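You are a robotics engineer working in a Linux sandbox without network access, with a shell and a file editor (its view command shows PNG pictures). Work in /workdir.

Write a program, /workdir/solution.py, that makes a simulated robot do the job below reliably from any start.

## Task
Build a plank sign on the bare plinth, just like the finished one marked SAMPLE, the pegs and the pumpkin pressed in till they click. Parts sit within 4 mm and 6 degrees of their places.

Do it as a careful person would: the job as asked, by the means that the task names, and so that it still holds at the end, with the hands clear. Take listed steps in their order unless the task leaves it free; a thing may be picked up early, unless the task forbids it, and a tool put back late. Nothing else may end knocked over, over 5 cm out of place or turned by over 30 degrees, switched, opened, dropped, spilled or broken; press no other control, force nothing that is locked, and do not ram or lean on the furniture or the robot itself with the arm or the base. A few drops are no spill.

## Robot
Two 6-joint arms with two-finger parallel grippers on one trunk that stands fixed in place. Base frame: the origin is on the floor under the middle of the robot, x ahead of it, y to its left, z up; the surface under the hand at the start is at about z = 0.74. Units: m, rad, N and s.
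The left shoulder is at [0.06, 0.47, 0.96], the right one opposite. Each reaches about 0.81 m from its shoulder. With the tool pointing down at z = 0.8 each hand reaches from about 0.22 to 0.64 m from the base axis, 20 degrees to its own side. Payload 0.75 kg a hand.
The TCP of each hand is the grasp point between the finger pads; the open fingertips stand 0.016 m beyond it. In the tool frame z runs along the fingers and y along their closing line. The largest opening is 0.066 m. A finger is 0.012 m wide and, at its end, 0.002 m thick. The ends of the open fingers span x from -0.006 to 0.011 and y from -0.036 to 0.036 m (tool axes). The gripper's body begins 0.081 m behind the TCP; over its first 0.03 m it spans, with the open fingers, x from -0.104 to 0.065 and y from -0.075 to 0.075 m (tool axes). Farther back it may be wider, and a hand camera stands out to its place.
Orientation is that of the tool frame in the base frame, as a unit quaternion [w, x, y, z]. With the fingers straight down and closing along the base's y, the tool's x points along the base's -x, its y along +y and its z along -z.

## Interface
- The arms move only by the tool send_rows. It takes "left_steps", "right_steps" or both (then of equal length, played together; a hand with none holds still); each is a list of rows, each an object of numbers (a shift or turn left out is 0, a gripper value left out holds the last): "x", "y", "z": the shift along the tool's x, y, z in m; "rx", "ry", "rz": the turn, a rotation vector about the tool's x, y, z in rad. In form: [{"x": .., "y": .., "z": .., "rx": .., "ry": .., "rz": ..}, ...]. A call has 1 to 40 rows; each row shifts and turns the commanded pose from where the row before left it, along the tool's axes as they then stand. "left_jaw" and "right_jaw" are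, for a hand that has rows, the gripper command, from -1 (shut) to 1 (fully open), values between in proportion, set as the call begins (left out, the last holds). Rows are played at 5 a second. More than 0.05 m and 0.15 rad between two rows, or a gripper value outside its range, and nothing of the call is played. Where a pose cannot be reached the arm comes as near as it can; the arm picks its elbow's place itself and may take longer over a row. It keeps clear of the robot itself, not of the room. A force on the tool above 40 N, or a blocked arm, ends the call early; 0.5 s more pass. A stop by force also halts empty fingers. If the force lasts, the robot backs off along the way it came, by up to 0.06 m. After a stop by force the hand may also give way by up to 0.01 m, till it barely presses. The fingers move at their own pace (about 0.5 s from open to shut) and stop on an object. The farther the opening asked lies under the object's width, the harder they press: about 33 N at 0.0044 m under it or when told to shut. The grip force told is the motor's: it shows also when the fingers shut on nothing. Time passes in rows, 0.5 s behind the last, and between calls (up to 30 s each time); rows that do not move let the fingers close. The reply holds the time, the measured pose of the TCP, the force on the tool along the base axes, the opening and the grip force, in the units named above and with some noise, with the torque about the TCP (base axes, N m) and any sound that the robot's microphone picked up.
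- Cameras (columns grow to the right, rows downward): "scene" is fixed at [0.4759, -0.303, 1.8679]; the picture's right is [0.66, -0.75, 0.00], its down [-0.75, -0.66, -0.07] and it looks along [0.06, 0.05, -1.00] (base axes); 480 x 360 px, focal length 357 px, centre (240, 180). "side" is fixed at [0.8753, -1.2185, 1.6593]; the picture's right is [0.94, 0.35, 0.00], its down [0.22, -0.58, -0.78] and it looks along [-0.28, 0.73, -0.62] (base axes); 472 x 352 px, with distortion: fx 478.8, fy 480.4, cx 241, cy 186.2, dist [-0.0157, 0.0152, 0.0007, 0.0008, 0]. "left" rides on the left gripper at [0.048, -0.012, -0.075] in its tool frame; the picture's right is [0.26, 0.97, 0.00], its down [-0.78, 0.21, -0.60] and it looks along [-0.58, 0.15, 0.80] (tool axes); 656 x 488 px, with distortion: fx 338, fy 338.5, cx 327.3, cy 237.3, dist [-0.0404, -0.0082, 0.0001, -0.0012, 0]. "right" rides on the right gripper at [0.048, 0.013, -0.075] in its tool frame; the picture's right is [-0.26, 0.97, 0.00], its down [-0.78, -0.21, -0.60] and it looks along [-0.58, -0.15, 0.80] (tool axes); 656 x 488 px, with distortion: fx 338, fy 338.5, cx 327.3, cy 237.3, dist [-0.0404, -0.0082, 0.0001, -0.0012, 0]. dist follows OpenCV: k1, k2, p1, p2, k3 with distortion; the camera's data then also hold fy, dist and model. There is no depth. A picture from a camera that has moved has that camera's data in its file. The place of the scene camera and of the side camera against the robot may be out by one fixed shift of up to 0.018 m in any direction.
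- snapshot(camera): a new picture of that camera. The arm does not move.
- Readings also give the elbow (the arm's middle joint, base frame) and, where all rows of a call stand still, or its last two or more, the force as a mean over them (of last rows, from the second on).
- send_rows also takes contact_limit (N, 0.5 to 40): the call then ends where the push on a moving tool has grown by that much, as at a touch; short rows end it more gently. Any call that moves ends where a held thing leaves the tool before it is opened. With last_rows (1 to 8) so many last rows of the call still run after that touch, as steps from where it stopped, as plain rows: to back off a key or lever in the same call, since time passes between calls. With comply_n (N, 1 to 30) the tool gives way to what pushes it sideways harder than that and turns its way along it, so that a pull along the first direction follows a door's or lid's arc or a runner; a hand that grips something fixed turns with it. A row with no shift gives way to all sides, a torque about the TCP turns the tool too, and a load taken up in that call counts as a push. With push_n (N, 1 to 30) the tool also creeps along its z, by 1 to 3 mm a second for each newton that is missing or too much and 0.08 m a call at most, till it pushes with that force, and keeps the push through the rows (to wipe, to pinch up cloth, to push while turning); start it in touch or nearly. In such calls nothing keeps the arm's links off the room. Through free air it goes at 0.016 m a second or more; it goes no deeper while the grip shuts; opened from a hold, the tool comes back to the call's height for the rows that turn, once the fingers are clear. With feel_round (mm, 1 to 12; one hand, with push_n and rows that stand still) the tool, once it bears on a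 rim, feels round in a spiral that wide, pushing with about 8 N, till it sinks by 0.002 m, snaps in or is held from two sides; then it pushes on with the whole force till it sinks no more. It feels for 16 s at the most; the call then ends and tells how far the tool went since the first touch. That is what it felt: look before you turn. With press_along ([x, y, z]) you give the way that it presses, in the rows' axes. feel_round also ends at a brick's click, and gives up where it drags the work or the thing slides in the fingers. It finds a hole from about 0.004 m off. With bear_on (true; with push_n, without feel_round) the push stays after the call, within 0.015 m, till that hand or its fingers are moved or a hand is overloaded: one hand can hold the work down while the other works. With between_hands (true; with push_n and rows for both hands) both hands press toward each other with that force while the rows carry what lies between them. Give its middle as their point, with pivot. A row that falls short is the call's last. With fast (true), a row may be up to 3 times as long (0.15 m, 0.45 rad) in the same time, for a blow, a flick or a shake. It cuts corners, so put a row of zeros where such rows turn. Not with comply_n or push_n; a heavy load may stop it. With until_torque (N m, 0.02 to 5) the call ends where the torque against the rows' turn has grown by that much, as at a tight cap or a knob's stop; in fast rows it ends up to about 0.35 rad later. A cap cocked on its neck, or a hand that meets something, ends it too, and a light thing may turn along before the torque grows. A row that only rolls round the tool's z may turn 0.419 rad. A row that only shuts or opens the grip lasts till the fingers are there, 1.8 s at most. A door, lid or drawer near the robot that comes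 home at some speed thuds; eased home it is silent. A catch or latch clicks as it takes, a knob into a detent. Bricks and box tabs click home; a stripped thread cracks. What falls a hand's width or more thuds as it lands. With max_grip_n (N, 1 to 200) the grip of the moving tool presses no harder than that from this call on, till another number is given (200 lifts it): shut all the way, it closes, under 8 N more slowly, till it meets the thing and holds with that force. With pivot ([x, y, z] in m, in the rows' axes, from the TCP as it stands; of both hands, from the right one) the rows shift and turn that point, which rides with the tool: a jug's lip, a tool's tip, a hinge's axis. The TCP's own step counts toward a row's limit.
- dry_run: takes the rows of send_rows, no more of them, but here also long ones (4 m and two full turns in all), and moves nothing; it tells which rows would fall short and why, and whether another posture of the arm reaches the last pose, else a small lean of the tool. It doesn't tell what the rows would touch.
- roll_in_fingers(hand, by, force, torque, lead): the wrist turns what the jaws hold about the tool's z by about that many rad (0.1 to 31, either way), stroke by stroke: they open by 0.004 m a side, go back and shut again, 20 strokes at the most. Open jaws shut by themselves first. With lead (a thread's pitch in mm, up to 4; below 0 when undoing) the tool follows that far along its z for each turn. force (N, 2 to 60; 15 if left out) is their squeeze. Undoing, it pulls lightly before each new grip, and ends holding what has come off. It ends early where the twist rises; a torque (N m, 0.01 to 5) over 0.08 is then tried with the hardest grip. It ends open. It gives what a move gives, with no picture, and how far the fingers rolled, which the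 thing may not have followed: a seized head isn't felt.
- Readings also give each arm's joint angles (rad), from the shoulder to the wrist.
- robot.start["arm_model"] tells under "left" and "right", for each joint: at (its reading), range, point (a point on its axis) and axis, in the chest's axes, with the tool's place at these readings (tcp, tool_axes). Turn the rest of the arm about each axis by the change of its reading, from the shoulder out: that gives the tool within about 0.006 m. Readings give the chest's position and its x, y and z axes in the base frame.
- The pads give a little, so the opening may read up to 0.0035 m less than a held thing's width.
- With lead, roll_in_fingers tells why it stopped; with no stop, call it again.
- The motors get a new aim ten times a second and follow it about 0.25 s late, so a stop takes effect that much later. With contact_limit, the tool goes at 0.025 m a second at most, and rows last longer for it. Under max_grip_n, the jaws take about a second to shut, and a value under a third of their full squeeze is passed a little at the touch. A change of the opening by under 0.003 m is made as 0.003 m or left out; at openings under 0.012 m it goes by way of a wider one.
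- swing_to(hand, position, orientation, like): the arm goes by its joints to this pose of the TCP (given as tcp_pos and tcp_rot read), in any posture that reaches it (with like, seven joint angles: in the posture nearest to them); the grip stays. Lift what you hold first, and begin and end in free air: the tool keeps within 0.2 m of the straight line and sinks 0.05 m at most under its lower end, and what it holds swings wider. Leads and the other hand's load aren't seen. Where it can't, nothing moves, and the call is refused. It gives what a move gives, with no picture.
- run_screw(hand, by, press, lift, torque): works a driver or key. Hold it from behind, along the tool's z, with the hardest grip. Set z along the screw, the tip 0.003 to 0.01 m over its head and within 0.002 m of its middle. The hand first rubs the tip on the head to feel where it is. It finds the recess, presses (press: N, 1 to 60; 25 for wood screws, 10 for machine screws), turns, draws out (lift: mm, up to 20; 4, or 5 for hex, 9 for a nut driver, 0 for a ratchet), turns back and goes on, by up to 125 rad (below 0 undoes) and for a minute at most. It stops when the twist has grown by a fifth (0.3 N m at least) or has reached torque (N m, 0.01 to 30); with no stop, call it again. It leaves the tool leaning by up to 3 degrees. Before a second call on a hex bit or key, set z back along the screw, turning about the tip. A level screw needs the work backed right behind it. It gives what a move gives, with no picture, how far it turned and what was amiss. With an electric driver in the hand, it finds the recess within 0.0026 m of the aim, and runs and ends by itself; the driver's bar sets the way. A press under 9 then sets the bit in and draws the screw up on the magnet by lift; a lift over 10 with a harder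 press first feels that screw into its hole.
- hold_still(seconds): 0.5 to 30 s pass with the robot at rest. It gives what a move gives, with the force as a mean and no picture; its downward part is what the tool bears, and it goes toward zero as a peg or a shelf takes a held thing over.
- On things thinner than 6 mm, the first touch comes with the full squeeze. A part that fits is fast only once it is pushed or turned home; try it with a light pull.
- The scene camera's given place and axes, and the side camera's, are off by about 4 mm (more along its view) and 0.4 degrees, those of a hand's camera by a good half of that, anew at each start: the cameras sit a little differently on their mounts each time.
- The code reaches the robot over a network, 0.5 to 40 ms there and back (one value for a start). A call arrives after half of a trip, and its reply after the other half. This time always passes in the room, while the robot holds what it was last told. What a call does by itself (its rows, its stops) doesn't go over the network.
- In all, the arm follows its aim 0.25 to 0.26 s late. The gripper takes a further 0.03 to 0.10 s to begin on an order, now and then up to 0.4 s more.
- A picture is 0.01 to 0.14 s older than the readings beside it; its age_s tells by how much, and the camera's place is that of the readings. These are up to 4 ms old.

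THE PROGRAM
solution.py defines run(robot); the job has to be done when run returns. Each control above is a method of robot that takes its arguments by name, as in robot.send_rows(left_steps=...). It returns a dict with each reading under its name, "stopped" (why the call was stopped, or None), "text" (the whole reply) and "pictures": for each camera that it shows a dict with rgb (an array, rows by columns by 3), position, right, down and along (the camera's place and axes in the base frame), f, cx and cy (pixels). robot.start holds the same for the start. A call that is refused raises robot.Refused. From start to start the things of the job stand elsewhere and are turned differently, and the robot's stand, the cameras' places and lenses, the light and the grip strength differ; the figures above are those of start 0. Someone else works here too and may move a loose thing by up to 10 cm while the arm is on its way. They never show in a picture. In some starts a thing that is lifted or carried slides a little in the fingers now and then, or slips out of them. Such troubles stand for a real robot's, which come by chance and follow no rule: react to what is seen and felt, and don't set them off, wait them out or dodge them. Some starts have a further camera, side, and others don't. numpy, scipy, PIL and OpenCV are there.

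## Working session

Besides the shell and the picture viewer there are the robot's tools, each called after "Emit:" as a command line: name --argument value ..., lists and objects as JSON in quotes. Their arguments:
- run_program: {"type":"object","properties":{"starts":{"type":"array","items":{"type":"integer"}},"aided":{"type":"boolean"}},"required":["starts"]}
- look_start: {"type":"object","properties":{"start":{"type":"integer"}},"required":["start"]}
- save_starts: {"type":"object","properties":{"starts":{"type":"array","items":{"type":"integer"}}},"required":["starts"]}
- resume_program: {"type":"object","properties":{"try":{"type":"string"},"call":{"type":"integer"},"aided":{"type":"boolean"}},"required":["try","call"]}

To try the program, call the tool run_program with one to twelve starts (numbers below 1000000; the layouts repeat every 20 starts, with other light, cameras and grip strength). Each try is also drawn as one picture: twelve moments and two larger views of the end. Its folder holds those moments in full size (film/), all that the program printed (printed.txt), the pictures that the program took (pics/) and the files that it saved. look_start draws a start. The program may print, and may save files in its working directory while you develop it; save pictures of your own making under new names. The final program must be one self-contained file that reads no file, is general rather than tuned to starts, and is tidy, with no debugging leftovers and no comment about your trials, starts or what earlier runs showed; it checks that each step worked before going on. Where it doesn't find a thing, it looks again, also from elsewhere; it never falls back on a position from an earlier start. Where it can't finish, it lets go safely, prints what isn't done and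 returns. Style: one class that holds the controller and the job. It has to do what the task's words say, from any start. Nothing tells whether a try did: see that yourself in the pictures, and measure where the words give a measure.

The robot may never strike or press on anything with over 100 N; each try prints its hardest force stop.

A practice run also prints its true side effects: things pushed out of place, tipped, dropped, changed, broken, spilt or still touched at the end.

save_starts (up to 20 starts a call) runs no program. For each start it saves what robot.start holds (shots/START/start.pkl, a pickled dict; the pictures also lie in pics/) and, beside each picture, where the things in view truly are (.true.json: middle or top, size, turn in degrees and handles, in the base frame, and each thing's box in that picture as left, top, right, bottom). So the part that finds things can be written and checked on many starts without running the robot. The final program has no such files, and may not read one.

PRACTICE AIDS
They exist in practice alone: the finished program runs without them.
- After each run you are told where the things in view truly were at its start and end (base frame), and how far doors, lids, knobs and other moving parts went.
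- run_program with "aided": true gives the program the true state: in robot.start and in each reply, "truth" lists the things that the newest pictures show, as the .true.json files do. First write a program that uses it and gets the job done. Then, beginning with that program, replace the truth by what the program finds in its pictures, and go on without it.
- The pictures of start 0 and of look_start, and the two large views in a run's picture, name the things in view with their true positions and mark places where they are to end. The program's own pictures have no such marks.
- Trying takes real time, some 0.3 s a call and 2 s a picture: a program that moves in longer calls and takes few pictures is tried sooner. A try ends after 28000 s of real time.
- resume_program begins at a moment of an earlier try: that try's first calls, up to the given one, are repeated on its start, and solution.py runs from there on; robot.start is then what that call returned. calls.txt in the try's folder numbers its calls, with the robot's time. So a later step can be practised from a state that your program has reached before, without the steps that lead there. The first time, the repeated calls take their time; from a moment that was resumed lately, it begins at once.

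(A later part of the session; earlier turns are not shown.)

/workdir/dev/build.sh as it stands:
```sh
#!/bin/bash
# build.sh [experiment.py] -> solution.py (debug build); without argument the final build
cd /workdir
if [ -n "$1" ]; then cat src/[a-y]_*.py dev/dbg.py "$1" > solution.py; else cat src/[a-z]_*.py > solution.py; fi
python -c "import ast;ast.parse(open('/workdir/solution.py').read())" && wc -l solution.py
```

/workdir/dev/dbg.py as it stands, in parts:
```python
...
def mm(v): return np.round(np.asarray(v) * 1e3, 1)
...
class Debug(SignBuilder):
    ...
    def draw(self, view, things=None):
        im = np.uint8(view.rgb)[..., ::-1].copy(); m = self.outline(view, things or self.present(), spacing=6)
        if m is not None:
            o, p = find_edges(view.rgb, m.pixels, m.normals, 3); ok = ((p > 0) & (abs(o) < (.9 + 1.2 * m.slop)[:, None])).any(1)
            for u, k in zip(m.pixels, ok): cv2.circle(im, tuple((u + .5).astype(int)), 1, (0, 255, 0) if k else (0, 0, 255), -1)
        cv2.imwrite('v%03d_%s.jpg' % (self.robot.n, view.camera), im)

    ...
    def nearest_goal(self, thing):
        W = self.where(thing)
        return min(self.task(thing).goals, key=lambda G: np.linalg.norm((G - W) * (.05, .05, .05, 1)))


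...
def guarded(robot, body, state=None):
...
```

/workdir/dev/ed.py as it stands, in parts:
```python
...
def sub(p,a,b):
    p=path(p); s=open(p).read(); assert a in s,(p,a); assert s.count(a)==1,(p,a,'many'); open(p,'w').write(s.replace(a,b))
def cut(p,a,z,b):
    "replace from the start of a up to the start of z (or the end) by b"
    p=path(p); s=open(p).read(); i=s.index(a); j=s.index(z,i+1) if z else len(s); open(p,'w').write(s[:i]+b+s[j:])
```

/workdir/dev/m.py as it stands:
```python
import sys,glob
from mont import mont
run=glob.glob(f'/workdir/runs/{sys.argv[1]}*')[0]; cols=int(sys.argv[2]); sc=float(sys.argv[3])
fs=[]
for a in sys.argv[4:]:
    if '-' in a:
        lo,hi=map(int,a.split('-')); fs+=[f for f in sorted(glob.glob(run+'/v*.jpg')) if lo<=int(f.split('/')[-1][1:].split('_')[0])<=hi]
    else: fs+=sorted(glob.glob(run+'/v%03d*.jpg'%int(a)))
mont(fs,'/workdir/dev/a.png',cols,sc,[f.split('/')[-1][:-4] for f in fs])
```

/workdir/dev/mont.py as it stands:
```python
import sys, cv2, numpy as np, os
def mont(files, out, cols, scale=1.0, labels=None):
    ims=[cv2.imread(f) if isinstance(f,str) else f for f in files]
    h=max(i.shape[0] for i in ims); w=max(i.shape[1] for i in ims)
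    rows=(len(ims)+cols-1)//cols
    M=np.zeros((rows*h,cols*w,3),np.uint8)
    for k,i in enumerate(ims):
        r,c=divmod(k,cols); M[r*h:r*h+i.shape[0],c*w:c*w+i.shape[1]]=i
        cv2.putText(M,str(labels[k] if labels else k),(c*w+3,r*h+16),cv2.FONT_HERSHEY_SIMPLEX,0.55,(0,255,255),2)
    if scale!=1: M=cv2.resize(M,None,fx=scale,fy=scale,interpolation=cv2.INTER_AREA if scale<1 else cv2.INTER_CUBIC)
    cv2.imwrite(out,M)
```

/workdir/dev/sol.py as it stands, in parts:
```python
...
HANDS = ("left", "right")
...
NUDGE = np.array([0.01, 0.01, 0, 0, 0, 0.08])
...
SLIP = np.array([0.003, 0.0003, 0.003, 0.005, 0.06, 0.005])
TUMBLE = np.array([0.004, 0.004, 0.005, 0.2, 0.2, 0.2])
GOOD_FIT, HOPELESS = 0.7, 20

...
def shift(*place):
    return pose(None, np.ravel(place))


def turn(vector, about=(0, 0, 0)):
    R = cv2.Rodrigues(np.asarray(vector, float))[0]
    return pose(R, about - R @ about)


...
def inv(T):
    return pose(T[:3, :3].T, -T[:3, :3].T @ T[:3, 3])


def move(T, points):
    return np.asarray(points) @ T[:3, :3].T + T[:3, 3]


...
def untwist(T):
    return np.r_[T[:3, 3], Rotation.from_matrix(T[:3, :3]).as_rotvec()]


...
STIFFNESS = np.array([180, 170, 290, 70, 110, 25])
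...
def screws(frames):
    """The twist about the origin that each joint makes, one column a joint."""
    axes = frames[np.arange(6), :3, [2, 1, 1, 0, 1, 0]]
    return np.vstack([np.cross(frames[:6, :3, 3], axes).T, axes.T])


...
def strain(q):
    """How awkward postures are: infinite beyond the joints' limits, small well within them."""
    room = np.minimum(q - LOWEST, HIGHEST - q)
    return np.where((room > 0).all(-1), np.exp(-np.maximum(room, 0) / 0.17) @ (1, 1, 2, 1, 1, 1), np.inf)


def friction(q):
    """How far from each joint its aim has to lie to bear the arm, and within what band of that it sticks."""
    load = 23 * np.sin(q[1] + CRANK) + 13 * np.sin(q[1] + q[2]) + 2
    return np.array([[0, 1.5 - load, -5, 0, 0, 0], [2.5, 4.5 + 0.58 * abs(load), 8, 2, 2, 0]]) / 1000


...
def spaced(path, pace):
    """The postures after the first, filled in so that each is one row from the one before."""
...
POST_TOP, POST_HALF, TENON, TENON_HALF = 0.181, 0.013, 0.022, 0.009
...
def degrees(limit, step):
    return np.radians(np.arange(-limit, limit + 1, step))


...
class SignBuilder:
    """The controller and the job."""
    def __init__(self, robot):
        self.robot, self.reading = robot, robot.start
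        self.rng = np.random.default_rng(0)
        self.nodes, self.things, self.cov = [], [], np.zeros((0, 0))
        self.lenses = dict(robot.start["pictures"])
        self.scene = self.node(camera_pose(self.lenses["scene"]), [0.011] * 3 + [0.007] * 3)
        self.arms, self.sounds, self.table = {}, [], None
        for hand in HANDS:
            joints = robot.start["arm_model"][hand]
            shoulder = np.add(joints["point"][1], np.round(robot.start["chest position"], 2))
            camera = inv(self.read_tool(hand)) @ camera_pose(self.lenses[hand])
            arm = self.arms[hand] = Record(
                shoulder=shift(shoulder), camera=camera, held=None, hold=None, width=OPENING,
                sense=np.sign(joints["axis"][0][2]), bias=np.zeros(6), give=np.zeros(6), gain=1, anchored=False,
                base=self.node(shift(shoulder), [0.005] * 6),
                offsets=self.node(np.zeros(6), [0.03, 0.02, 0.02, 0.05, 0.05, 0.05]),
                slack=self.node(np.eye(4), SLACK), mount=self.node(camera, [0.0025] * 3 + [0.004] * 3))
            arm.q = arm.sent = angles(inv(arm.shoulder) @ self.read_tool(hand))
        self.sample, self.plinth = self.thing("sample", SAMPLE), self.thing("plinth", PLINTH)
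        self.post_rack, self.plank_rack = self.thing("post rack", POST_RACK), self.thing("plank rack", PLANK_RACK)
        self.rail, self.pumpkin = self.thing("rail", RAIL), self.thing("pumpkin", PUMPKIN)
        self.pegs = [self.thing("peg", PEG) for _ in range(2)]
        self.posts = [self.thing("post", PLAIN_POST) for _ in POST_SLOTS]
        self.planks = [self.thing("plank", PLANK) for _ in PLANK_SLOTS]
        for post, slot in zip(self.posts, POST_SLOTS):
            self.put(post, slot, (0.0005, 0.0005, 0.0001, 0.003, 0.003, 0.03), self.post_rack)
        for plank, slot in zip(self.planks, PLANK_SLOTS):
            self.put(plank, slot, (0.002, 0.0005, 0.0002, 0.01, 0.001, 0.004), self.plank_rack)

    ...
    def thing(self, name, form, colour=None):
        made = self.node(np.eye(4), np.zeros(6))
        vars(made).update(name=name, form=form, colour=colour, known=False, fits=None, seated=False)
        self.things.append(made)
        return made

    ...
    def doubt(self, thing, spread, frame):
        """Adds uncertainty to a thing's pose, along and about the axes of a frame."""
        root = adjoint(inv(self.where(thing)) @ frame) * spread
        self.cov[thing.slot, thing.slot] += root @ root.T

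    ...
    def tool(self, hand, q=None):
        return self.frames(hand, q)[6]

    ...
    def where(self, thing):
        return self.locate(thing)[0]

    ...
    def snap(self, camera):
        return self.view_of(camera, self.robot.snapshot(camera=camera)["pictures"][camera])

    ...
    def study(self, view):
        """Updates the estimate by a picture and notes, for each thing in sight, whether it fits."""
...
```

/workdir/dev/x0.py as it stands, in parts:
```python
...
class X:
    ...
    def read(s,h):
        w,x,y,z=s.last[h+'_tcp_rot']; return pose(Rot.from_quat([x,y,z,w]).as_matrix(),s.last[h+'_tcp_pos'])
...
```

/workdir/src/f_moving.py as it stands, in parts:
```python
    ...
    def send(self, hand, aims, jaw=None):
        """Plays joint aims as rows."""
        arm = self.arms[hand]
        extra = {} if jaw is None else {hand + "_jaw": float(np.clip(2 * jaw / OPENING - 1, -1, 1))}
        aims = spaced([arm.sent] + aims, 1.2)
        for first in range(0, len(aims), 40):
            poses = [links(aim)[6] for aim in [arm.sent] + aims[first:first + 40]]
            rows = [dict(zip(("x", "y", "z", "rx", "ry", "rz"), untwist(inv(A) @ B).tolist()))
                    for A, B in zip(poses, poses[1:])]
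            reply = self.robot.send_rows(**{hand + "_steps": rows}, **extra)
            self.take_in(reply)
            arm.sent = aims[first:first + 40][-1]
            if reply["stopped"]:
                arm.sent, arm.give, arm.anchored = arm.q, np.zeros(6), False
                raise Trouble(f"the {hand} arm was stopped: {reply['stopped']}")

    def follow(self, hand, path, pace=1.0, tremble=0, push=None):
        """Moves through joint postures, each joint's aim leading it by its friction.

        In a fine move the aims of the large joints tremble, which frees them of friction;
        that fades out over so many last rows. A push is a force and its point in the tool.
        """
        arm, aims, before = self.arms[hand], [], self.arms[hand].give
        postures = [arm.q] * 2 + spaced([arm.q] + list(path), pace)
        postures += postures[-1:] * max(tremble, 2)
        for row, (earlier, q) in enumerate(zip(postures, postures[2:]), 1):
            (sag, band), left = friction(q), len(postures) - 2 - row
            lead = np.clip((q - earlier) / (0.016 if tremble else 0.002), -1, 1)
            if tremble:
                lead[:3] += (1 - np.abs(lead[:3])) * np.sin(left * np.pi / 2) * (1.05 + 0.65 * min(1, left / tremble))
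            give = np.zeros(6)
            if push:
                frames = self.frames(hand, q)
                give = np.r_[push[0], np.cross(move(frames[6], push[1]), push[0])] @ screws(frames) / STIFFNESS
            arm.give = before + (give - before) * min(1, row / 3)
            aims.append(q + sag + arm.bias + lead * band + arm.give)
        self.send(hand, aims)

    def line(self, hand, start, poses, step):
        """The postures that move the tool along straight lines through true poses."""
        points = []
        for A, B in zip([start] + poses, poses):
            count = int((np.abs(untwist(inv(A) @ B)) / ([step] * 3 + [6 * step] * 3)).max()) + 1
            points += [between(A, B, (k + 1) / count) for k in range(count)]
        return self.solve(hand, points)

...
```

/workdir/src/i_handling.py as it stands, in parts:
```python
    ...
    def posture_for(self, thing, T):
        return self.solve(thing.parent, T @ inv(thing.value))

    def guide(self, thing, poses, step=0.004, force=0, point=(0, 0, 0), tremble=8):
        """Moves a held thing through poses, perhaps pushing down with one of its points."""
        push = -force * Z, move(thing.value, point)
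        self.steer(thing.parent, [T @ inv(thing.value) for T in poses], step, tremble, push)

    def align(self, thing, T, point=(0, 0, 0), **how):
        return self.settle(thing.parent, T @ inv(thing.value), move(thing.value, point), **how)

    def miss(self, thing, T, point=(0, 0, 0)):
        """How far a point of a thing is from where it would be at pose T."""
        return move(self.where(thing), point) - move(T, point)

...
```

```bash
cd /workdir && grep -h "hold\|watch" runs/025*/log.txt | cut -c1-200; grep -A22 "^time_s: 543" runs/028*/log.txt | tail -12 | cut -c1-300; cd dev && cat ed.py && python - <<'E'
from ed import *
sub('f','(1.05 + 0.65 * min(1, left / tremble))','(1.05 + (SHAKE[0] if push else 0.65) * min(1, left / tremble))')
sub('i','''    def guide(self, thing, poses, step=0.004, force=0, point=(0, 0, 0), tremble=8):
        """Moves a held thing through poses, perhaps pushing down with one of its points."""
        push = -force * Z, move(thing.value, point)
''','''    def guide(self, thing, poses, step=0.004, force=0, point=(0, 0, 0), tremble=8, aside=(0, 0, 0)):
        """Moves a held thing through poses, perhaps pushing down and aside with one of its points."""
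        push = (aside - force * Z, move(thing.value, point)) if force else None
''')
sub('a','GOOD_FIT, HOPELESS','SHAKE = [0.2]\nGOOD_FIT, HOPELESS')
E
cat > x4.py <<'E'

def run(robot):
    def body(b):
        post=[t for t in b.posts if t.parent in HANDS][0]; h=post.parent; a=b.arms[h]; rng=np.random.default_rng(1)
        place=inv(b.where(b.plinth))@b.nearest_goal(post); G=SignBuilder.guide
        ways=[np.array([i,j,0]) for i in(-1,1) for j in (-1,1)]; out=[]
        for n,(tilt,side,k) in enumerate(itertools.product((.2,.28),(1.,2.),(0,1,2,3,0,1))):
            b.doubt(b.plinth,NUDGE/4,b.where(b.plinth)); b.doubt(post,SLIP,b.tool(h)); v0=post.value; b.study(b.snap('left'))
            true=b.where(b.plinth)@place; off=np.r_[rng.uniform(-1,1,2)*1e-3,0]; goal=shift(off)@true; way=ways[k]
            corner=way*TENON_HALF-TENON*Z
            def leaning(inset,height,tilt=tilt): return goal@shift((TENON+height)*Z-inset*way)@turn(tilt*np.cross(Z,way)/1.414,corner)
            if strain(b.posture_for(post,leaning(0,0)))>1.5: way=ways[0]; corner=way*TENON_HALF-TENON*Z
            def at(): return mm(move(inv(true)@b.where(post),corner)-corner-TENON*Z)*np.r_[way[:2],1]
            b.align(post,leaning(.0025,.006),corner,within=.0015,tries=3); r=[at()]
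            G(b,post,[leaning(.0025,-.003)],.0015,0,corner,tremble=4); r+=[at()]
            G(b,post,[leaning(0,-.004)],.001,1.5,corner,tremble=6,aside=goal[:3,:3]@way*side); r+=[at()]
            here=b.miss(post,leaning(0,-.004),corner); 
            goal=shift(here*(1,1,0)-goal[:3,:3]@way*.0005)@goal; z=here[2]-.004
            G(b,post,[leaning(0,z,0)],.004,1.5,corner,tremble=4,aside=goal[:3,:3]@way*.3); r+=[at()]
            if r[-1][2]<-3: G(b,post,[goal],.004,2,corner,tremble=4); r+=[at()]
            out.append('%d t%.2f s%.0f %s %s piv %.1f pl %s '%(n,tilt,side,way[:2],mm(off@true[:3,:3])[:2]*way[:2],np.degrees(untwist(inv(v0)@post.value)[3:]@inv(post.value)[:3,1]),mm(b.where(b.plinth)[:2,3]).round())+' '.join(str(x) for x in r))
            G(b,post,[shift(0,0,.03-b.miss(post,goal)[2])@b.where(post)],.005,tremble=2)
            open('out.txt','w').write('\n'.join(out).replace('  ',' ').replace('[ ','['))
    guarded(robot, body,'/workdir/runs/025_start26/ck_153_end.pkl')
E
./build.sh dev/x4.py
```

```text
  hold right cost 0.8 at [  0.   0. 125.] z [-0.5   0.   -0.87] y [ 0. -1.  0.] skew 0
  watch 143 in hand [ 0.6 -1.  -1. ] mm [-0.3 -1.4 -0.2] deg scatter [0.6]
  see 211 left d 0.1mm 0.0deg ok: 6 bad: []
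[ 1.086  0.802  0.917  0.484  0.923 -0.552]
--- 9 [-1  1  0] off [ 0.2 -0.5 -0. ] plinth [291.2  20.1]
  settle 212 tries 1 left 1.1
  guide 213 f 0 miss [ 1.1 -0.   1.6] rot [ 0.2 -0.2 -0.2] F [-4 -8 -3] lead [ 1  1  3 -4 -1 -2] w 25.2
time_s: 568.7
left_tcp_pos: [0.2938, 0.1954, 0.818]
left_tcp_rot: [0.224, 0.777, 0.455, -0.374]
left_force: [1.0, 0.4, 0.0]
left_mean force: [-0.01, -0.07, -0.02]
left_wrist_torque: [0.03, 0.01, -0.03]
left_width: 0.0661
import os; os.chdir('/workdir')
import glob
def path(p): return p if '/' in p else glob.glob(f'src/{p}_*.py')[0]
def sub(p,a,b):
    p=path(p); s=open(p).read(); assert a in s,(p,a); assert s.count(a)==1,(p,a,'many'); open(p,'w').write(s.replace(a,b))
def cut(p,a,z,b):
    "replace from the start of a up to the start of z (or the end) by b"
    p=path(p); s=open(p).read(); i=s.index(a); j=s.index(z,i+1) if z else len(s); open(p,'w').write(s[:i]+b+s[j:])
2047 solution.py
```

Emit:
resume_program --try "025_start26" --call 153 --aided true

```text
start 26: the program ran to its end; ended at 767 s after 171 calls; force stops 0; side effects: ps post is still touched; picture: runs/029_start26/film.png
truly, at the start (base frame, m): bare sign plinth middle [0.58, -0.11, 0.753], turned 60.0 degrees; grooved post middle [0.485, -0.361, 0.856], turned -179.0 degrees; grooved post middle [0.487, -0.451, 0.856], turned -89.0 degrees; green plank middle [0.502, 0.213, 0.764], turned -86.0 degrees; orange plank middle [0.606, 0.219, 0.764], turned -86.0 degrees; white plank middle [0.398, 0.206, 0.764], turned -86.0 degrees; red plank middle [0.554, 0.216, 0.764], turned -86.0 degrees; yellow plank middle [0.45, 0.209, 0.764], turned -86.0 degrees; sign cap rail middle [0.32, -0.057, 0.748], turned -123.0 degrees; cream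 pumpkin peg middle [0.327, -0.254, 0.754], turned 148.0 degrees; cream pumpkin peg middle [0.653, -0.416, 0.754], turned -168.0 degrees; orange wooden pumpkin middle [0.329, -0.537, 0.762], turned -127.0 degrees; post and peg rack middle [0.436, -0.407, 0.758], turned -89.0 degrees; plank rack middle [0.502, 0.213, 0.746], turned -86.0 degrees
truly, at the end (base frame, m): bare sign plinth middle [0.287, 0.025, 0.753], turned 86.0 degrees; grooved post middle [0.485, -0.361, 0.856], turned -179.0 degrees; grooved post middle [0.284, 0.123, 0.87], turned -95.0 degrees; green plank middle [0.502, 0.213, 0.764], turned -86.0 degrees; orange plank middle [0.606, 0.219, 0.764], turned -86.0 degrees; white plank middle [0.398, 0.206, 0.764], turned -86.0 degrees; red plank middle [0.554, 0.216, 0.764], turned -86.0 degrees; yellow plank middle [0.45, 0.209, 0.764], turned -86.0 degrees; sign cap rail middle [0.511, -0.652, 0.748], turned -180.0 degrees; cream pumpkin peg middle [0.327, -0.254, 0.754], turned 148.0 degrees; cream pumpkin peg middle [0.653, -0.416, 0.754], turned -168.0 degrees; orange wooden pumpkin middle [0.319, 0.108, 0.777], turned -105.0 degrees; plank rack middle [0.502, 0.213, 0.746], turned -86.0 degrees
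calls 324 sim 767 real 487 cpu 9
```

```bash
cd /workdir && cat runs/029*/out.txt | sed 's/  */ /g'
```

```text
0 t0.20 s1 [-1 -1] [0.9 0. ] piv 0.6 pl [291. 20.] [-2. -2.7 5.2] [-0.6 -2.3 -2.7] [4.1 4.8 -0. ] [4. 6.8 -0.2]
1 t0.20 s1 [-1 -1] [0.8 0.8] piv 1.2 pl [291. 20.] [-1.5 -1. 8.7] [-1.7 -1.2 -1.4] [3.8 4.8 -1.4] [5.4 4.7 -0.3]
2 t0.20 s1 [1 -1] [0.2 0.4] piv 1.7 pl [291. 20.] [-2.2 -3.2 6.2] [-3.9 -2.8 0.6] [-1.1 1.4 -3.6] [-2.6 1.9 -0.8]
3 t0.20 s1 [1 1] [0.1 0.7] piv 0.9 pl [291. 20.] [-2.7 -3.2 5.9] [-1.7 -0.3 -2.9] [-1.7 0.2 -3.5] [-2.9 1.9 -0.9]
4 t0.20 s1 [-1 -1] [-0.9 -0.2] piv 0.1 pl [291. 20.] [-3.2 -2.9 7.6] [-2.3 -2.4 -2.3] [0.8 3.9 -0.4] [1.3 4.9 -0.2]
5 t0.20 s1 [-1 1] [0.1 0.5] piv 1.3 pl [291. 20.] [-2.1 -0.8 5.5] [-0.2 -0.8 -2.6] [2.3 3.7 -1.1] [2.6 4.3 -0.4]
6 t0.20 s2 [-1 -1] [0.6 0.4] piv 1.6 pl [292. 20.] [-2.7 -1.9 3.9] [-2.2 -1.2 -2.5] [4.7 8.2 -0.6] [7. 9.4 -0.4]
7 t0.20 s2 [-1 1] [-0.1 -0.4] piv 1.4 pl [291. 20.] [-3.5 -3. 4.2] [-2.6 -2. -2. ] [3.8 6.8 -1. ] [5.4 8.6 -0.3]
8 t0.20 s2 [-1 -1] [-0.2 0.7] piv 1.7 pl [291. 20.] [-1.6 -2. 6.6] [-3. -1.2 -3.2] [2.5 8.5 -0.8] [4.5 10.7 -0.4]
9 t0.20 s2 [1 1] [0.5 -0.6] piv 1.0 pl [291. 20.] [-1. -2.1 5. ] [-2.4 -3.1 -1.7] [-0.2 0.9 -2.8] [-0.5 1.4 -0.4]
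10 t0.20 s2 [-1 -1] [-0.4 -0.5] piv -0.4 pl [291. 20.] [-1.6 -2.8 7.7] [-3.7 -0.2 -4.9] [2.9 4.9 -1.5] [1. 3.6 -3.4] [2. 3.1 -22.2]
11 t0.20 s2 [-1 1] [1. -0.1] piv 0.9 pl [291. 20.] [-1.4 -2.6 7.1] [1.9 -1.4 -0.8] [1.9 7.2 0.5] [2.8 8.6 -0.2]
12 t0.28 s1 [-1 -1] [0.5 -0.9] piv 1.0 pl [291. 20.] [-2. -2.5 6.4] [-0.8 -3.2 -1.8] [2.7 2.5 -1.3] [4.5 3.4 -0.6]
13 t0.28 s1 [-1 1] [-0.4 0.1] piv 0.9 pl [291. 20.] [-2.7 -1.7 9. ] [-2.5 -2.3 -6. ] [2.4 5.4 1.5] [4.1 5.8 -0.2]
14 t0.28 s1 [-1 -1] [0.9 0.7] piv 2.2 pl [291. 20.] [-1.1 -0.9 4.3] [-2. -1.3 -3.5] [3.1 5. -1.2] [5.2 5.3 -0.2]
15 t0.28 s1 [1 1] [0.8 0.1] piv 1.4 pl [291. 20.] [-1.4 -1.9 5.5] [-3.1 -2.2 -0.8] [0. 5.7 -1.6] [1. 5.3 -0.4]
16 t0.28 s1 [-1 -1] [0.6 -0.2] piv 0.2 pl [291. 20.] [-3.1 -1.3 3.7] [-2.1 -2.9 -2.2] [2.3 2.5 -1. ] [2.5 3.3 -0.3]
17 t0.28 s1 [-1 1] [0.8 0.2] piv 0.6 pl [291. 20.] [-0.7 -1.9 8.4] [-1.9 -1.2 -2.2] [2.5 4.7 -1.2] [4.9 5.6 -0.7]
18 t0.28 s2 [-1 -1] [-0. 0.9] piv 1.3 pl [291. 20.] [-2.5 -1.1 4.6] [-3.9 -1.9 -2.5] [4.2 9.1 -1. ] [5.7 9.7 -0.2]
19 t0.28 s2 [-1 1] [-0.9 -0. ] piv 0.6 pl [291. 20.] [-3.2 -2.5 6.3] [-2.8 -2.3 -1.8] [1.9 6.8 -0.7] [3.1 9. -0.5]
20 t0.28 s2 [-1 -1] [0.7 -0.2] piv 0.3 pl [292. 20.] [-2.9 -2.8 4.1] [-0.3 -4. -2.3] [4.9 8.2 -1. ] [7.2 8.5 0.4]
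21 t0.28 s2 [1 1] [0.5 0.2] piv 1.7 pl [292. 20.] [-2.6 -0.6 6.6] [-2.5 -1.8 -0.8] [-0. 1.2 -1.4] [-0.1 1. -1.9]
22 t0.28 s2 [-1 -1] [0.1 -0.7] piv -3.9 pl [292. 20.] [-3.7 -3.6 4.5] [-4. -2.9 -2.7] [2.7 8. -1.1] [2.7 8.7 0.8]
23 t0.28 s2 [-1 1] [0.5 -0. ] piv 4.0 pl [292. 20.] [-1.5 -1.9 7.6] [-0.5 -1.3 -0.9] [0.1 7.6 -0.8] [-0.4 10.6 -0.6]
```

```bash
cd /workdir && cat dev/z.py && python - <<'E'
s=open('dev/x4.py').read()
s=s.replace("itertools.product((.2,.28),(1.,2.),(0,1,2,3,0,1))","itertools.product((.2,),(1.,),(0,1,3))")
s=s.replace("def at(): return mm(","def at(): b.draw(b.snap('left'),[post]); return mm(")
open('dev/x4.py','w').write(s)
E
dev/build.sh dev/x4.py
```

```text
"z.py RUN size scale cols calls.. : zoomed crops (centre given as call:x:y) of raw pictures"
import sys,glob,cv2,numpy as np
run=glob.glob(f'/workdir/runs/{sys.argv[1]}*')[0]; S=int(sys.argv[2]); sc=float(sys.argv[3]); cols=int(sys.argv[4]); ims=[]; c=(328,200)
for a in sys.argv[5:]:
    a=[int(x) for x in a.split(':')]; c=a[1:] or c
    im=cv2.imread(glob.glob(run+'/v%03d*.jpg'%a[0])[0]); im=cv2.resize(cv2.getRectSubPix(im,(S,S),tuple(map(float,c))),None,fx=sc,fy=sc,interpolation=cv2.INTER_CUBIC)
    cv2.putText(im,str(a[0]),(3,14),0,.5,(255,255,255)); ims.append(im)
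ims+=[0*ims[0]]*(-len(ims)%cols)
cv2.imwrite('/workdir/dev/a.png',np.vstack([np.hstack(ims[i:i+cols]) for i in range(0,len(ims),cols)]))
2047 solution.py
```

Emit:
resume_program --try "025_start26" --call 153 --aided true

```text
start 26: the program ran to its end; ended at 443 s after 33 calls; force stops 0; side effects: ps post is still touched; picture: runs/030_start26/film.png
truly, at the start (base frame, m): bare sign plinth middle [0.58, -0.11, 0.753], turned 60.0 degrees; grooved post middle [0.485, -0.361, 0.856], turned -179.0 degrees; grooved post middle [0.487, -0.451, 0.856], turned -89.0 degrees; green plank middle [0.502, 0.213, 0.764], turned -86.0 degrees; orange plank middle [0.606, 0.219, 0.764], turned -86.0 degrees; white plank middle [0.398, 0.206, 0.764], turned -86.0 degrees; red plank middle [0.554, 0.216, 0.764], turned -86.0 degrees; yellow plank middle [0.45, 0.209, 0.764], turned -86.0 degrees; sign cap rail middle [0.32, -0.057, 0.748], turned -123.0 degrees; cream pumpkin peg middle [0.327, -0.254, 0.754], turned 148.0 degrees; cream pumpkin peg middle [0.653, -0.416, 0.754], turned -168.0 degrees; orange wooden pumpkin middle [0.329, -0.537, 0.762], turned -127.0 degrees; post and peg rack middle [0.436, -0.407, 0.758], turned -89.0 degrees; plank rack middle [0.502, 0.213, 0.746], turned -86.0 degrees
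truly, at the end (base frame, m): bare sign plinth middle [0.287, 0.025, 0.753], turned 86.0 degrees; grooved post middle [0.485, -0.361, 0.856], turned -179.0 degrees; grooved post middle [0.272, 0.129, 0.871], turned -93.0 degrees; green plank middle [0.502, 0.213, 0.764], turned -86.0 degrees; orange plank middle [0.606, 0.219, 0.764], turned -86.0 degrees; white plank middle [0.398, 0.206, 0.764], turned -86.0 degrees; red plank middle [0.554, 0.216, 0.764], turned -86.0 degrees; yellow plank middle [0.45, 0.209, 0.764], turned -86.0 degrees; sign cap rail middle [0.511, -0.652, 0.748], turned -180.0 degrees; cream pumpkin peg middle [0.327, -0.254, 0.754], turned 148.0 degrees; cream pumpkin peg middle [0.653, -0.416, 0.754], turned -168.0 degrees; orange wooden pumpkin middle [0.318, 0.108, 0.777], turned -104.0 degrees; plank rack middle [0.502, 0.213, 0.746], turned -86.0 degrees
calls 186 sim 443 real 74 cpu 2
```

```bash
cd /workdir && cat runs/030*/out.txt | sed 's/  */ /g'; echo; ls runs/030*/v*; python dev/m.py 030 1 1 $(ls runs/030*/v* | sed -n 2p | sed 's/.*v\([0-9]*\)_.*/\1/')
```

```text
0 t0.20 s1 [-1 -1] [0.9 0. ] piv 0.6 pl [291. 20.] [-1.7 -1.9 6.8] [2.2 -3.1 -1.2] [4.9 2.7 -1.3] [5.7 3.2 -0.5]
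1 t0.20 s1 [-1 -1] [0.8 0.8] piv 1.7 pl [291. 20.] [-1. -2.4 6. ] [0.5 -2.1 -3.1] [2.8 3.7 -1.2] [1.6 2.1 -7.7] [3.3 1.6 -22.1]
2 t0.20 s1 [1 1] [0.2 -0.4] piv 2.1 pl [292. 20.] [-1.6 -2.5 3.6] [-4.7 -2.1 -1.6] [-2.2 0.5 -3. ] [-3.2 1.2 -0.4]
runs/030_start26/v154_left.jpg
runs/030_start26/v157_left.jpg
runs/030_start26/v159_left.jpg
runs/030_start26/v161_left.jpg
runs/030_start26/v163_left.jpg
runs/030_start26/v165_left.jpg
runs/030_start26/v167_left.jpg
runs/030_start26/v169_left.jpg
runs/030_start26/v171_left.jpg
runs/030_start26/v173_left.jpg
runs/030_start26/v175_left.jpg
runs/030_start26/v177_left.jpg
runs/030_start26/v179_left.jpg
runs/030_start26/v181_left.jpg
runs/030_start26/v183_left.jpg
runs/030_start26/v185_left.jpg
```

View /workdir/dev/a.png

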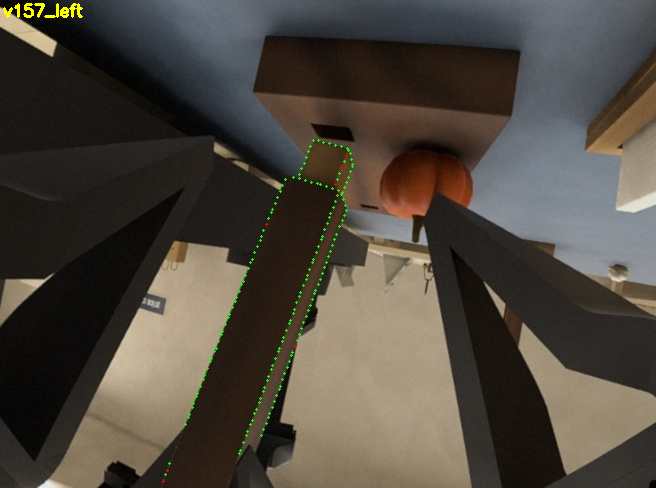

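```bash
cd /workdir && python dev/z.py 030 80 3.5 4 157:330:145 159 161 163 167 169 171 173 179 181 183 185
```

```text
(no output)
```

View /workdir/dev/a.png

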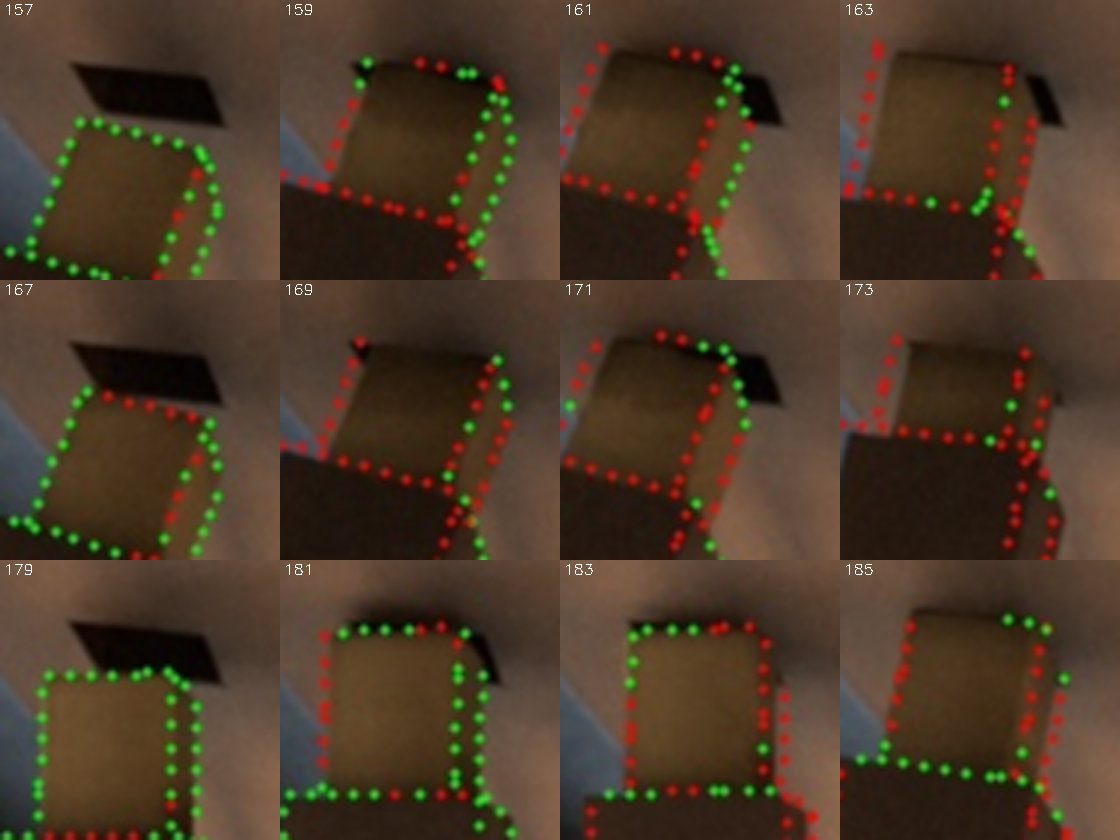

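```bash
cd /workdir/dev && python - <<'E'
from ed import *
cut('f','        arm, aims, before = self.arms[hand], [], self.arms[hand].give','    def line(','''        arm, aims = self.arms[hand], []
        postures = spaced([arm.q] + list(path), pace)
        if push:
            postures += postures[-1:] * (3 - len(postures))
            for row, q in enumerate(postures):
                frames = self.frames(hand, q)
                torques = np.r_[push[0], np.cross(move(frames[6], push[1]), push[0])] @ screws(frames)
                postures[row] = q + torques / STIFFNESS * min(1, (row + 1) / 3)
        postures = [arm.q] * 2 + postures + postures[-1:] * max(tremble, 2)
        for row, (earlier, q) in enumerate(zip(postures, postures[2:]), 1):
            (sag, band), left = friction(q), len(postures) - 2 - row
            lead = np.clip((q - earlier) / (0.016 if tremble else 0.002), -1, 1)
            if tremble:
                lead[:3] += (1 - np.abs(lead[:3])) * np.sin(left * np.pi / 2) * (1.05 + 0.65 * min(1, left / tremble))
            aims.append(q + sag + arm.bias + lead * band)
        self.send(hand, aims)

''')
sub('f','arm.sent, arm.give, arm.anchored = arm.q, np.zeros(6), False','arm.sent, arm.anchored = arm.q, False')
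sub('d',' give=np.zeros(6),','')
sub('i',', tremble=8, aside=(0, 0, 0)):',', tremble=8):')
sub('i','pushing down and aside with','pushing down with')
sub('i','(aside - force * Z, move','(-force * Z, move')
sub('a','SHAKE = [0.2]\n','')
E
cat > x4.py <<'E'

def run(robot):
    def body(b):
        post=[t for t in b.posts if t.parent in HANDS][0]; h=post.parent; a=b.arms[h]; rng=np.random.default_rng(1)
        place=inv(b.where(b.plinth))@b.nearest_goal(post); G=SignBuilder.guide; out=[]; tip=-TENON*Z
        def see():
            b.doubt(b.plinth,NUDGE/20,b.where(b.plinth)); b.doubt(post,SLIP/4,b.tool(h)); b.study(b.snap('left')); return b.where(b.plinth)@place
        for n,(force,k) in enumerate(itertools.product((2,4),range(6))):
            see(); goal=see(); v0=post.value
            b.align(post,shift(*rng.normal(0,.003,2),TENON+.02)@goal,tip,within=.0015,tries=1)
            b.align(post,shift(0,0,TENON+.008)@goal,tip,within=.0015,tries=2)
            aim=np.zeros(3); r=[]
            for t in range(8):
                top=shift(aim+TENON*Z)@goal
                G(b,post,[shift(0,0,.005)@top,top],.002,tremble=0); m0=b.miss(post,goal,tip)-TENON*Z
                G(b,post,[top],.002,force,tip,tremble=0); m=b.miss(post,goal,tip)-TENON*Z
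                goal=see(); m2=b.miss(post,goal,tip)-TENON*Z
                r.append('   %s %s %s'%(mm(m0),mm(m),mm(m2)))
                if m[2]<-.003: break
                aim-=.6*m2*(1,1,0)
            out.append('%d f%d taps %d\n'%(n,force,t+1)+'\n'.join(r))
            G(b,post,[shift(0,0,.03-b.miss(post,goal)[2])@b.where(post)],.005,tremble=2)
            open('out.txt','w').write('\n'.join(out).replace('  ',' ').replace('[ ','['))
    guarded(robot, body,'/workdir/runs/025_start26/ck_153_end.pkl')
E
./build.sh dev/x4.py
```

```text
2047 solution.py
```

Emit:
resume_program --try "025_start26" --call 153 --aided true

```text
start 26: the program ran to its end; ended at 693 s after 216 calls; force stops 0; side effects: ps post is still touched; picture: runs/031_start26/film.png
truly, at the start (base frame, m): bare sign plinth middle [0.58, -0.11, 0.753], turned 60.0 degrees; grooved post middle [0.485, -0.361, 0.856], turned -179.0 degrees; grooved post middle [0.487, -0.451, 0.856], turned -89.0 degrees; green plank middle [0.502, 0.213, 0.764], turned -86.0 degrees; orange plank middle [0.606, 0.219, 0.764], turned -86.0 degrees; white plank middle [0.398, 0.206, 0.764], turned -86.0 degrees; red plank middle [0.554, 0.216, 0.764], turned -86.0 degrees; yellow plank middle [0.45, 0.209, 0.764], turned -86.0 degrees; sign cap rail middle [0.32, -0.057, 0.748], turned -123.0 degrees; cream pumpkin peg middle [0.327, -0.254, 0.754], turned 148.0 degrees; cream pumpkin peg middle [0.653, -0.416, 0.754], turned -168.0 degrees; orange wooden pumpkin middle [0.329, -0.537, 0.762], turned -127.0 degrees; post and peg rack middle [0.436, -0.407, 0.758], turned -89.0 degrees; plank rack middle [0.502, 0.213, 0.746], turned -86.0 degrees
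truly, at the end (base frame, m): bare sign plinth middle [0.287, 0.024, 0.753], turned 86.0 degrees; grooved post middle [0.485, -0.361, 0.856], turned -179.0 degrees; grooved post middle [0.271, 0.126, 0.873], turned -94.0 degrees; green plank middle [0.502, 0.213, 0.764], turned -86.0 degrees; orange plank middle [0.606, 0.219, 0.764], turned -86.0 degrees; white plank middle [0.398, 0.206, 0.764], turned -86.0 degrees; red plank middle [0.554, 0.216, 0.764], turned -86.0 degrees; yellow plank middle [0.45, 0.209, 0.764], turned -86.0 degrees; sign cap rail middle [0.511, -0.652, 0.748], turned -180.0 degrees; cream pumpkin peg middle [0.327, -0.254, 0.754], turned 148.0 degrees; cream pumpkin peg middle [0.653, -0.416, 0.754], turned -168.0 degrees; orange wooden pumpkin middle [0.318, 0.108, 0.777], turned -104.0 degrees; plank rack middle [0.502, 0.213, 0.746], turned -86.0 degrees
calls 369 sim 694 real 437 cpu 15
```

```bash
cd /workdir && cat runs/031*/out.txt | sed 's/  */ /g'
```

```text
0 f2 taps 1
 [0.1 -0.5 0.5] [-0.5 -1.9 -4.8] [-0.7 -2.8 -5. ]
1 f2 taps 8
 [-0. 1.3 1.6] [-1.3 -0.6 -1.7] [-0.8 -3.5 -2.7]
 [0.8 4.2 2.8] [0.3 4.5 -0.3] [0.6 6.1 0. ]
 [-0.1 -0.4 1.8] [-0.7 -2. -2.5] [-1.2 -3.2 -2.5]
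 [-0.4 2.1 0.2] [0.4 1.4 0.1] [-0. 0.6 -0.3]
 [-1.5 -0.1 -0. ] [-0.4 -0.1 -0.5] [-0.4 -0.4 -0.5]
 [0. 2. 1.7] [0.4 1.3 -0.6] [0.9 2.8 -0.2]
 [0.6 -0.5 1.2] [-1.3 -2.7 -1.9] [-1.4 -3.7 -2.2]
 [-0.2 2.4 1.4] [-0.1 1.9 -0.6] [0.2 2.4 -0.3]
2 f2 taps 2
 [0.7 -0.2 0.2] [1. 0.5 0.1] [1.1 1.3 0. ]
 [-0.9 0.4 1.5] [-1.5 -2. -3.7] [-1.6 -3.2 -4.3]
3 f2 taps 4
 [-1.3 0.4 0.5] [-0.2 -1.6 -2.4] [-0.4 -2.7 -2.3]
 [-0.4 2.2 0.3] [0.3 1.2 -0.6] [0.6 1.1 -0.3]
 [0.1 2.4 1.2] [-0.5 1.2 -0.1] [-0.4 3. -0.1]
 [-1.9 0.1 -0.4] [-1.8 -2.4 -4.4] [-1.7 -3.7 -4.4]
4 f2 taps 1
 [-0.1 0.6 1.2] [-1.4 -0.9 -4.1] [-1.3 -2.8 -4.7]
5 f2 taps 8
 [0.4 1.9 1.8] [0.3 1.3 -0. ] [0.8 1.3 -0.1]
 [-0.3 -0.7 0.8] [-0.7 -2.1 -2.6] [-1. -2.9 -2.9]
 [-0.5 3.7 2.5] [-0.9 1.5 -0.4] [-0.8 2.7 -0.2]
 [-0.1 -0.2 1.9] [2.3 0.9 -0. ] [2.3 -1.9 -0.3]
 [0.2 1.3 -0. ] [-0.1 1.2 -0.3] [0.3 2.7 -0.1]
 [-0.3 -0.6 0.4] [-1.3 -2.6 -2.7] [-1.7 -3.4 -2.8]
 [-1.7 0.6 -0.4] [-0.1 -0.2 -0.3] [0.2 1.6 -0.2]
 [0.3 -0. 1.8] [-0.8 -0.5 -2. ] [-0.8 -1.5 -2.1]
6 f4 taps 1
 [-0.9 -1.2 1.2] [-1.8 -3.3 -9.5] [-1.7 -3.3 -10.1]
7 f4 taps 8
 [-0.6 -0.1 0.7] [0.8 1. -0.6] [0.5 0. -0.4]
 [0.2 2.7 2.4] [-0.2 0.8 -0.6] [-0.2 -0.1 -0.5]
 [-0.2 1.6 1.1] [-0.9 -0.3 -0.4] [-1. -0.3 -0.5]
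 [-1.9 1.5 -0.4] [-0.9 0.6 -0.3] [-1. 0.9 -0.4]
 [0.3 0.4 -0.5] [0.7 -0.9 -0.7] [0.7 -1.1 -0.6]
 [0.2 2.2 1.7] [-0.1 0.7 -0.4] [-0. 1.4 -0.4]
 [1. 0.6 2.3] [-0.2 -0.3 -0.6] [-0.2 -0.4 -0.4]
 [1.2 2.3 2.7] [-0.1 -0.2 -0.5] [-0.1 0.1 -0.4]
8 f4 taps 6
 [-0.9 -0.1 1.2] [-0.8 0.1 -0.7] [-0.7 -0.8 -0.5]
 [0.3 2.5 1.1] [-0.3 1.2 -0.4] [-0.1 2.3 -0.3]
 [0.5 1. 0.9] [0.5 0.3 -0.4] [0.8 0.8 -0.2]
 [-0.1 -1.6 0.3] [-0.8 -2.7 -2.7] [-0.7 -4. -2.9]
 [-0.1 1.7 -0.4] [0.6 2.7 -0.6] [0.4 4. -0.1]
 [-0.9 -1.1 1.4] [-1.9 -5.7 -8.2] [-1.6 -3.3 -8.9]
9 f4 taps 1
 [-0.6 0.3 -0.3] [-2. -5.2 -10.4] [-1.5 -3.3 -10.8]
10 f4 taps 2
 [-0.8 1.3 0.4] [0.5 1. -0.8] [-0.1 2.2 -0.3]
 [-0.3 0.1 1. ] [-2.3 -6.3 -11. ] [-1.8 -3.7 -11.8]
11 f4 taps 8
 [-0.3 0.9 1.5] [0.9 -0. -0.4] [0.8 -0.3 -0.5]
 [-0.4 -0. -0.3] [0.1 0.8 -0.7] [-0.1 0.9 -0.3]
 [0.2 2.2 0.4] [-0.2 0.3 -0.5] [-0.3 0.3 -0.5]
 [-0. 0.8 -0.3] [-0.2 0.9 -0.5] [-0.2 -0. -0.4]
 [-0.6 0.6 -0.3] [-0.3 0.6 -0.5] [-0.3 1. -0.4]
 [0.8 0.8 0.5] [-0.7 0.4 -0.4] [-0.5 0.7 -0.5]
 [0.8 0.5 0.3] [0.7 -0.2 -0.4] [0.7 -0.2 -0.5]
 [0.6 1. -0.5] [0.1 1.5 -0.6] [0. -0. -0.3]
```

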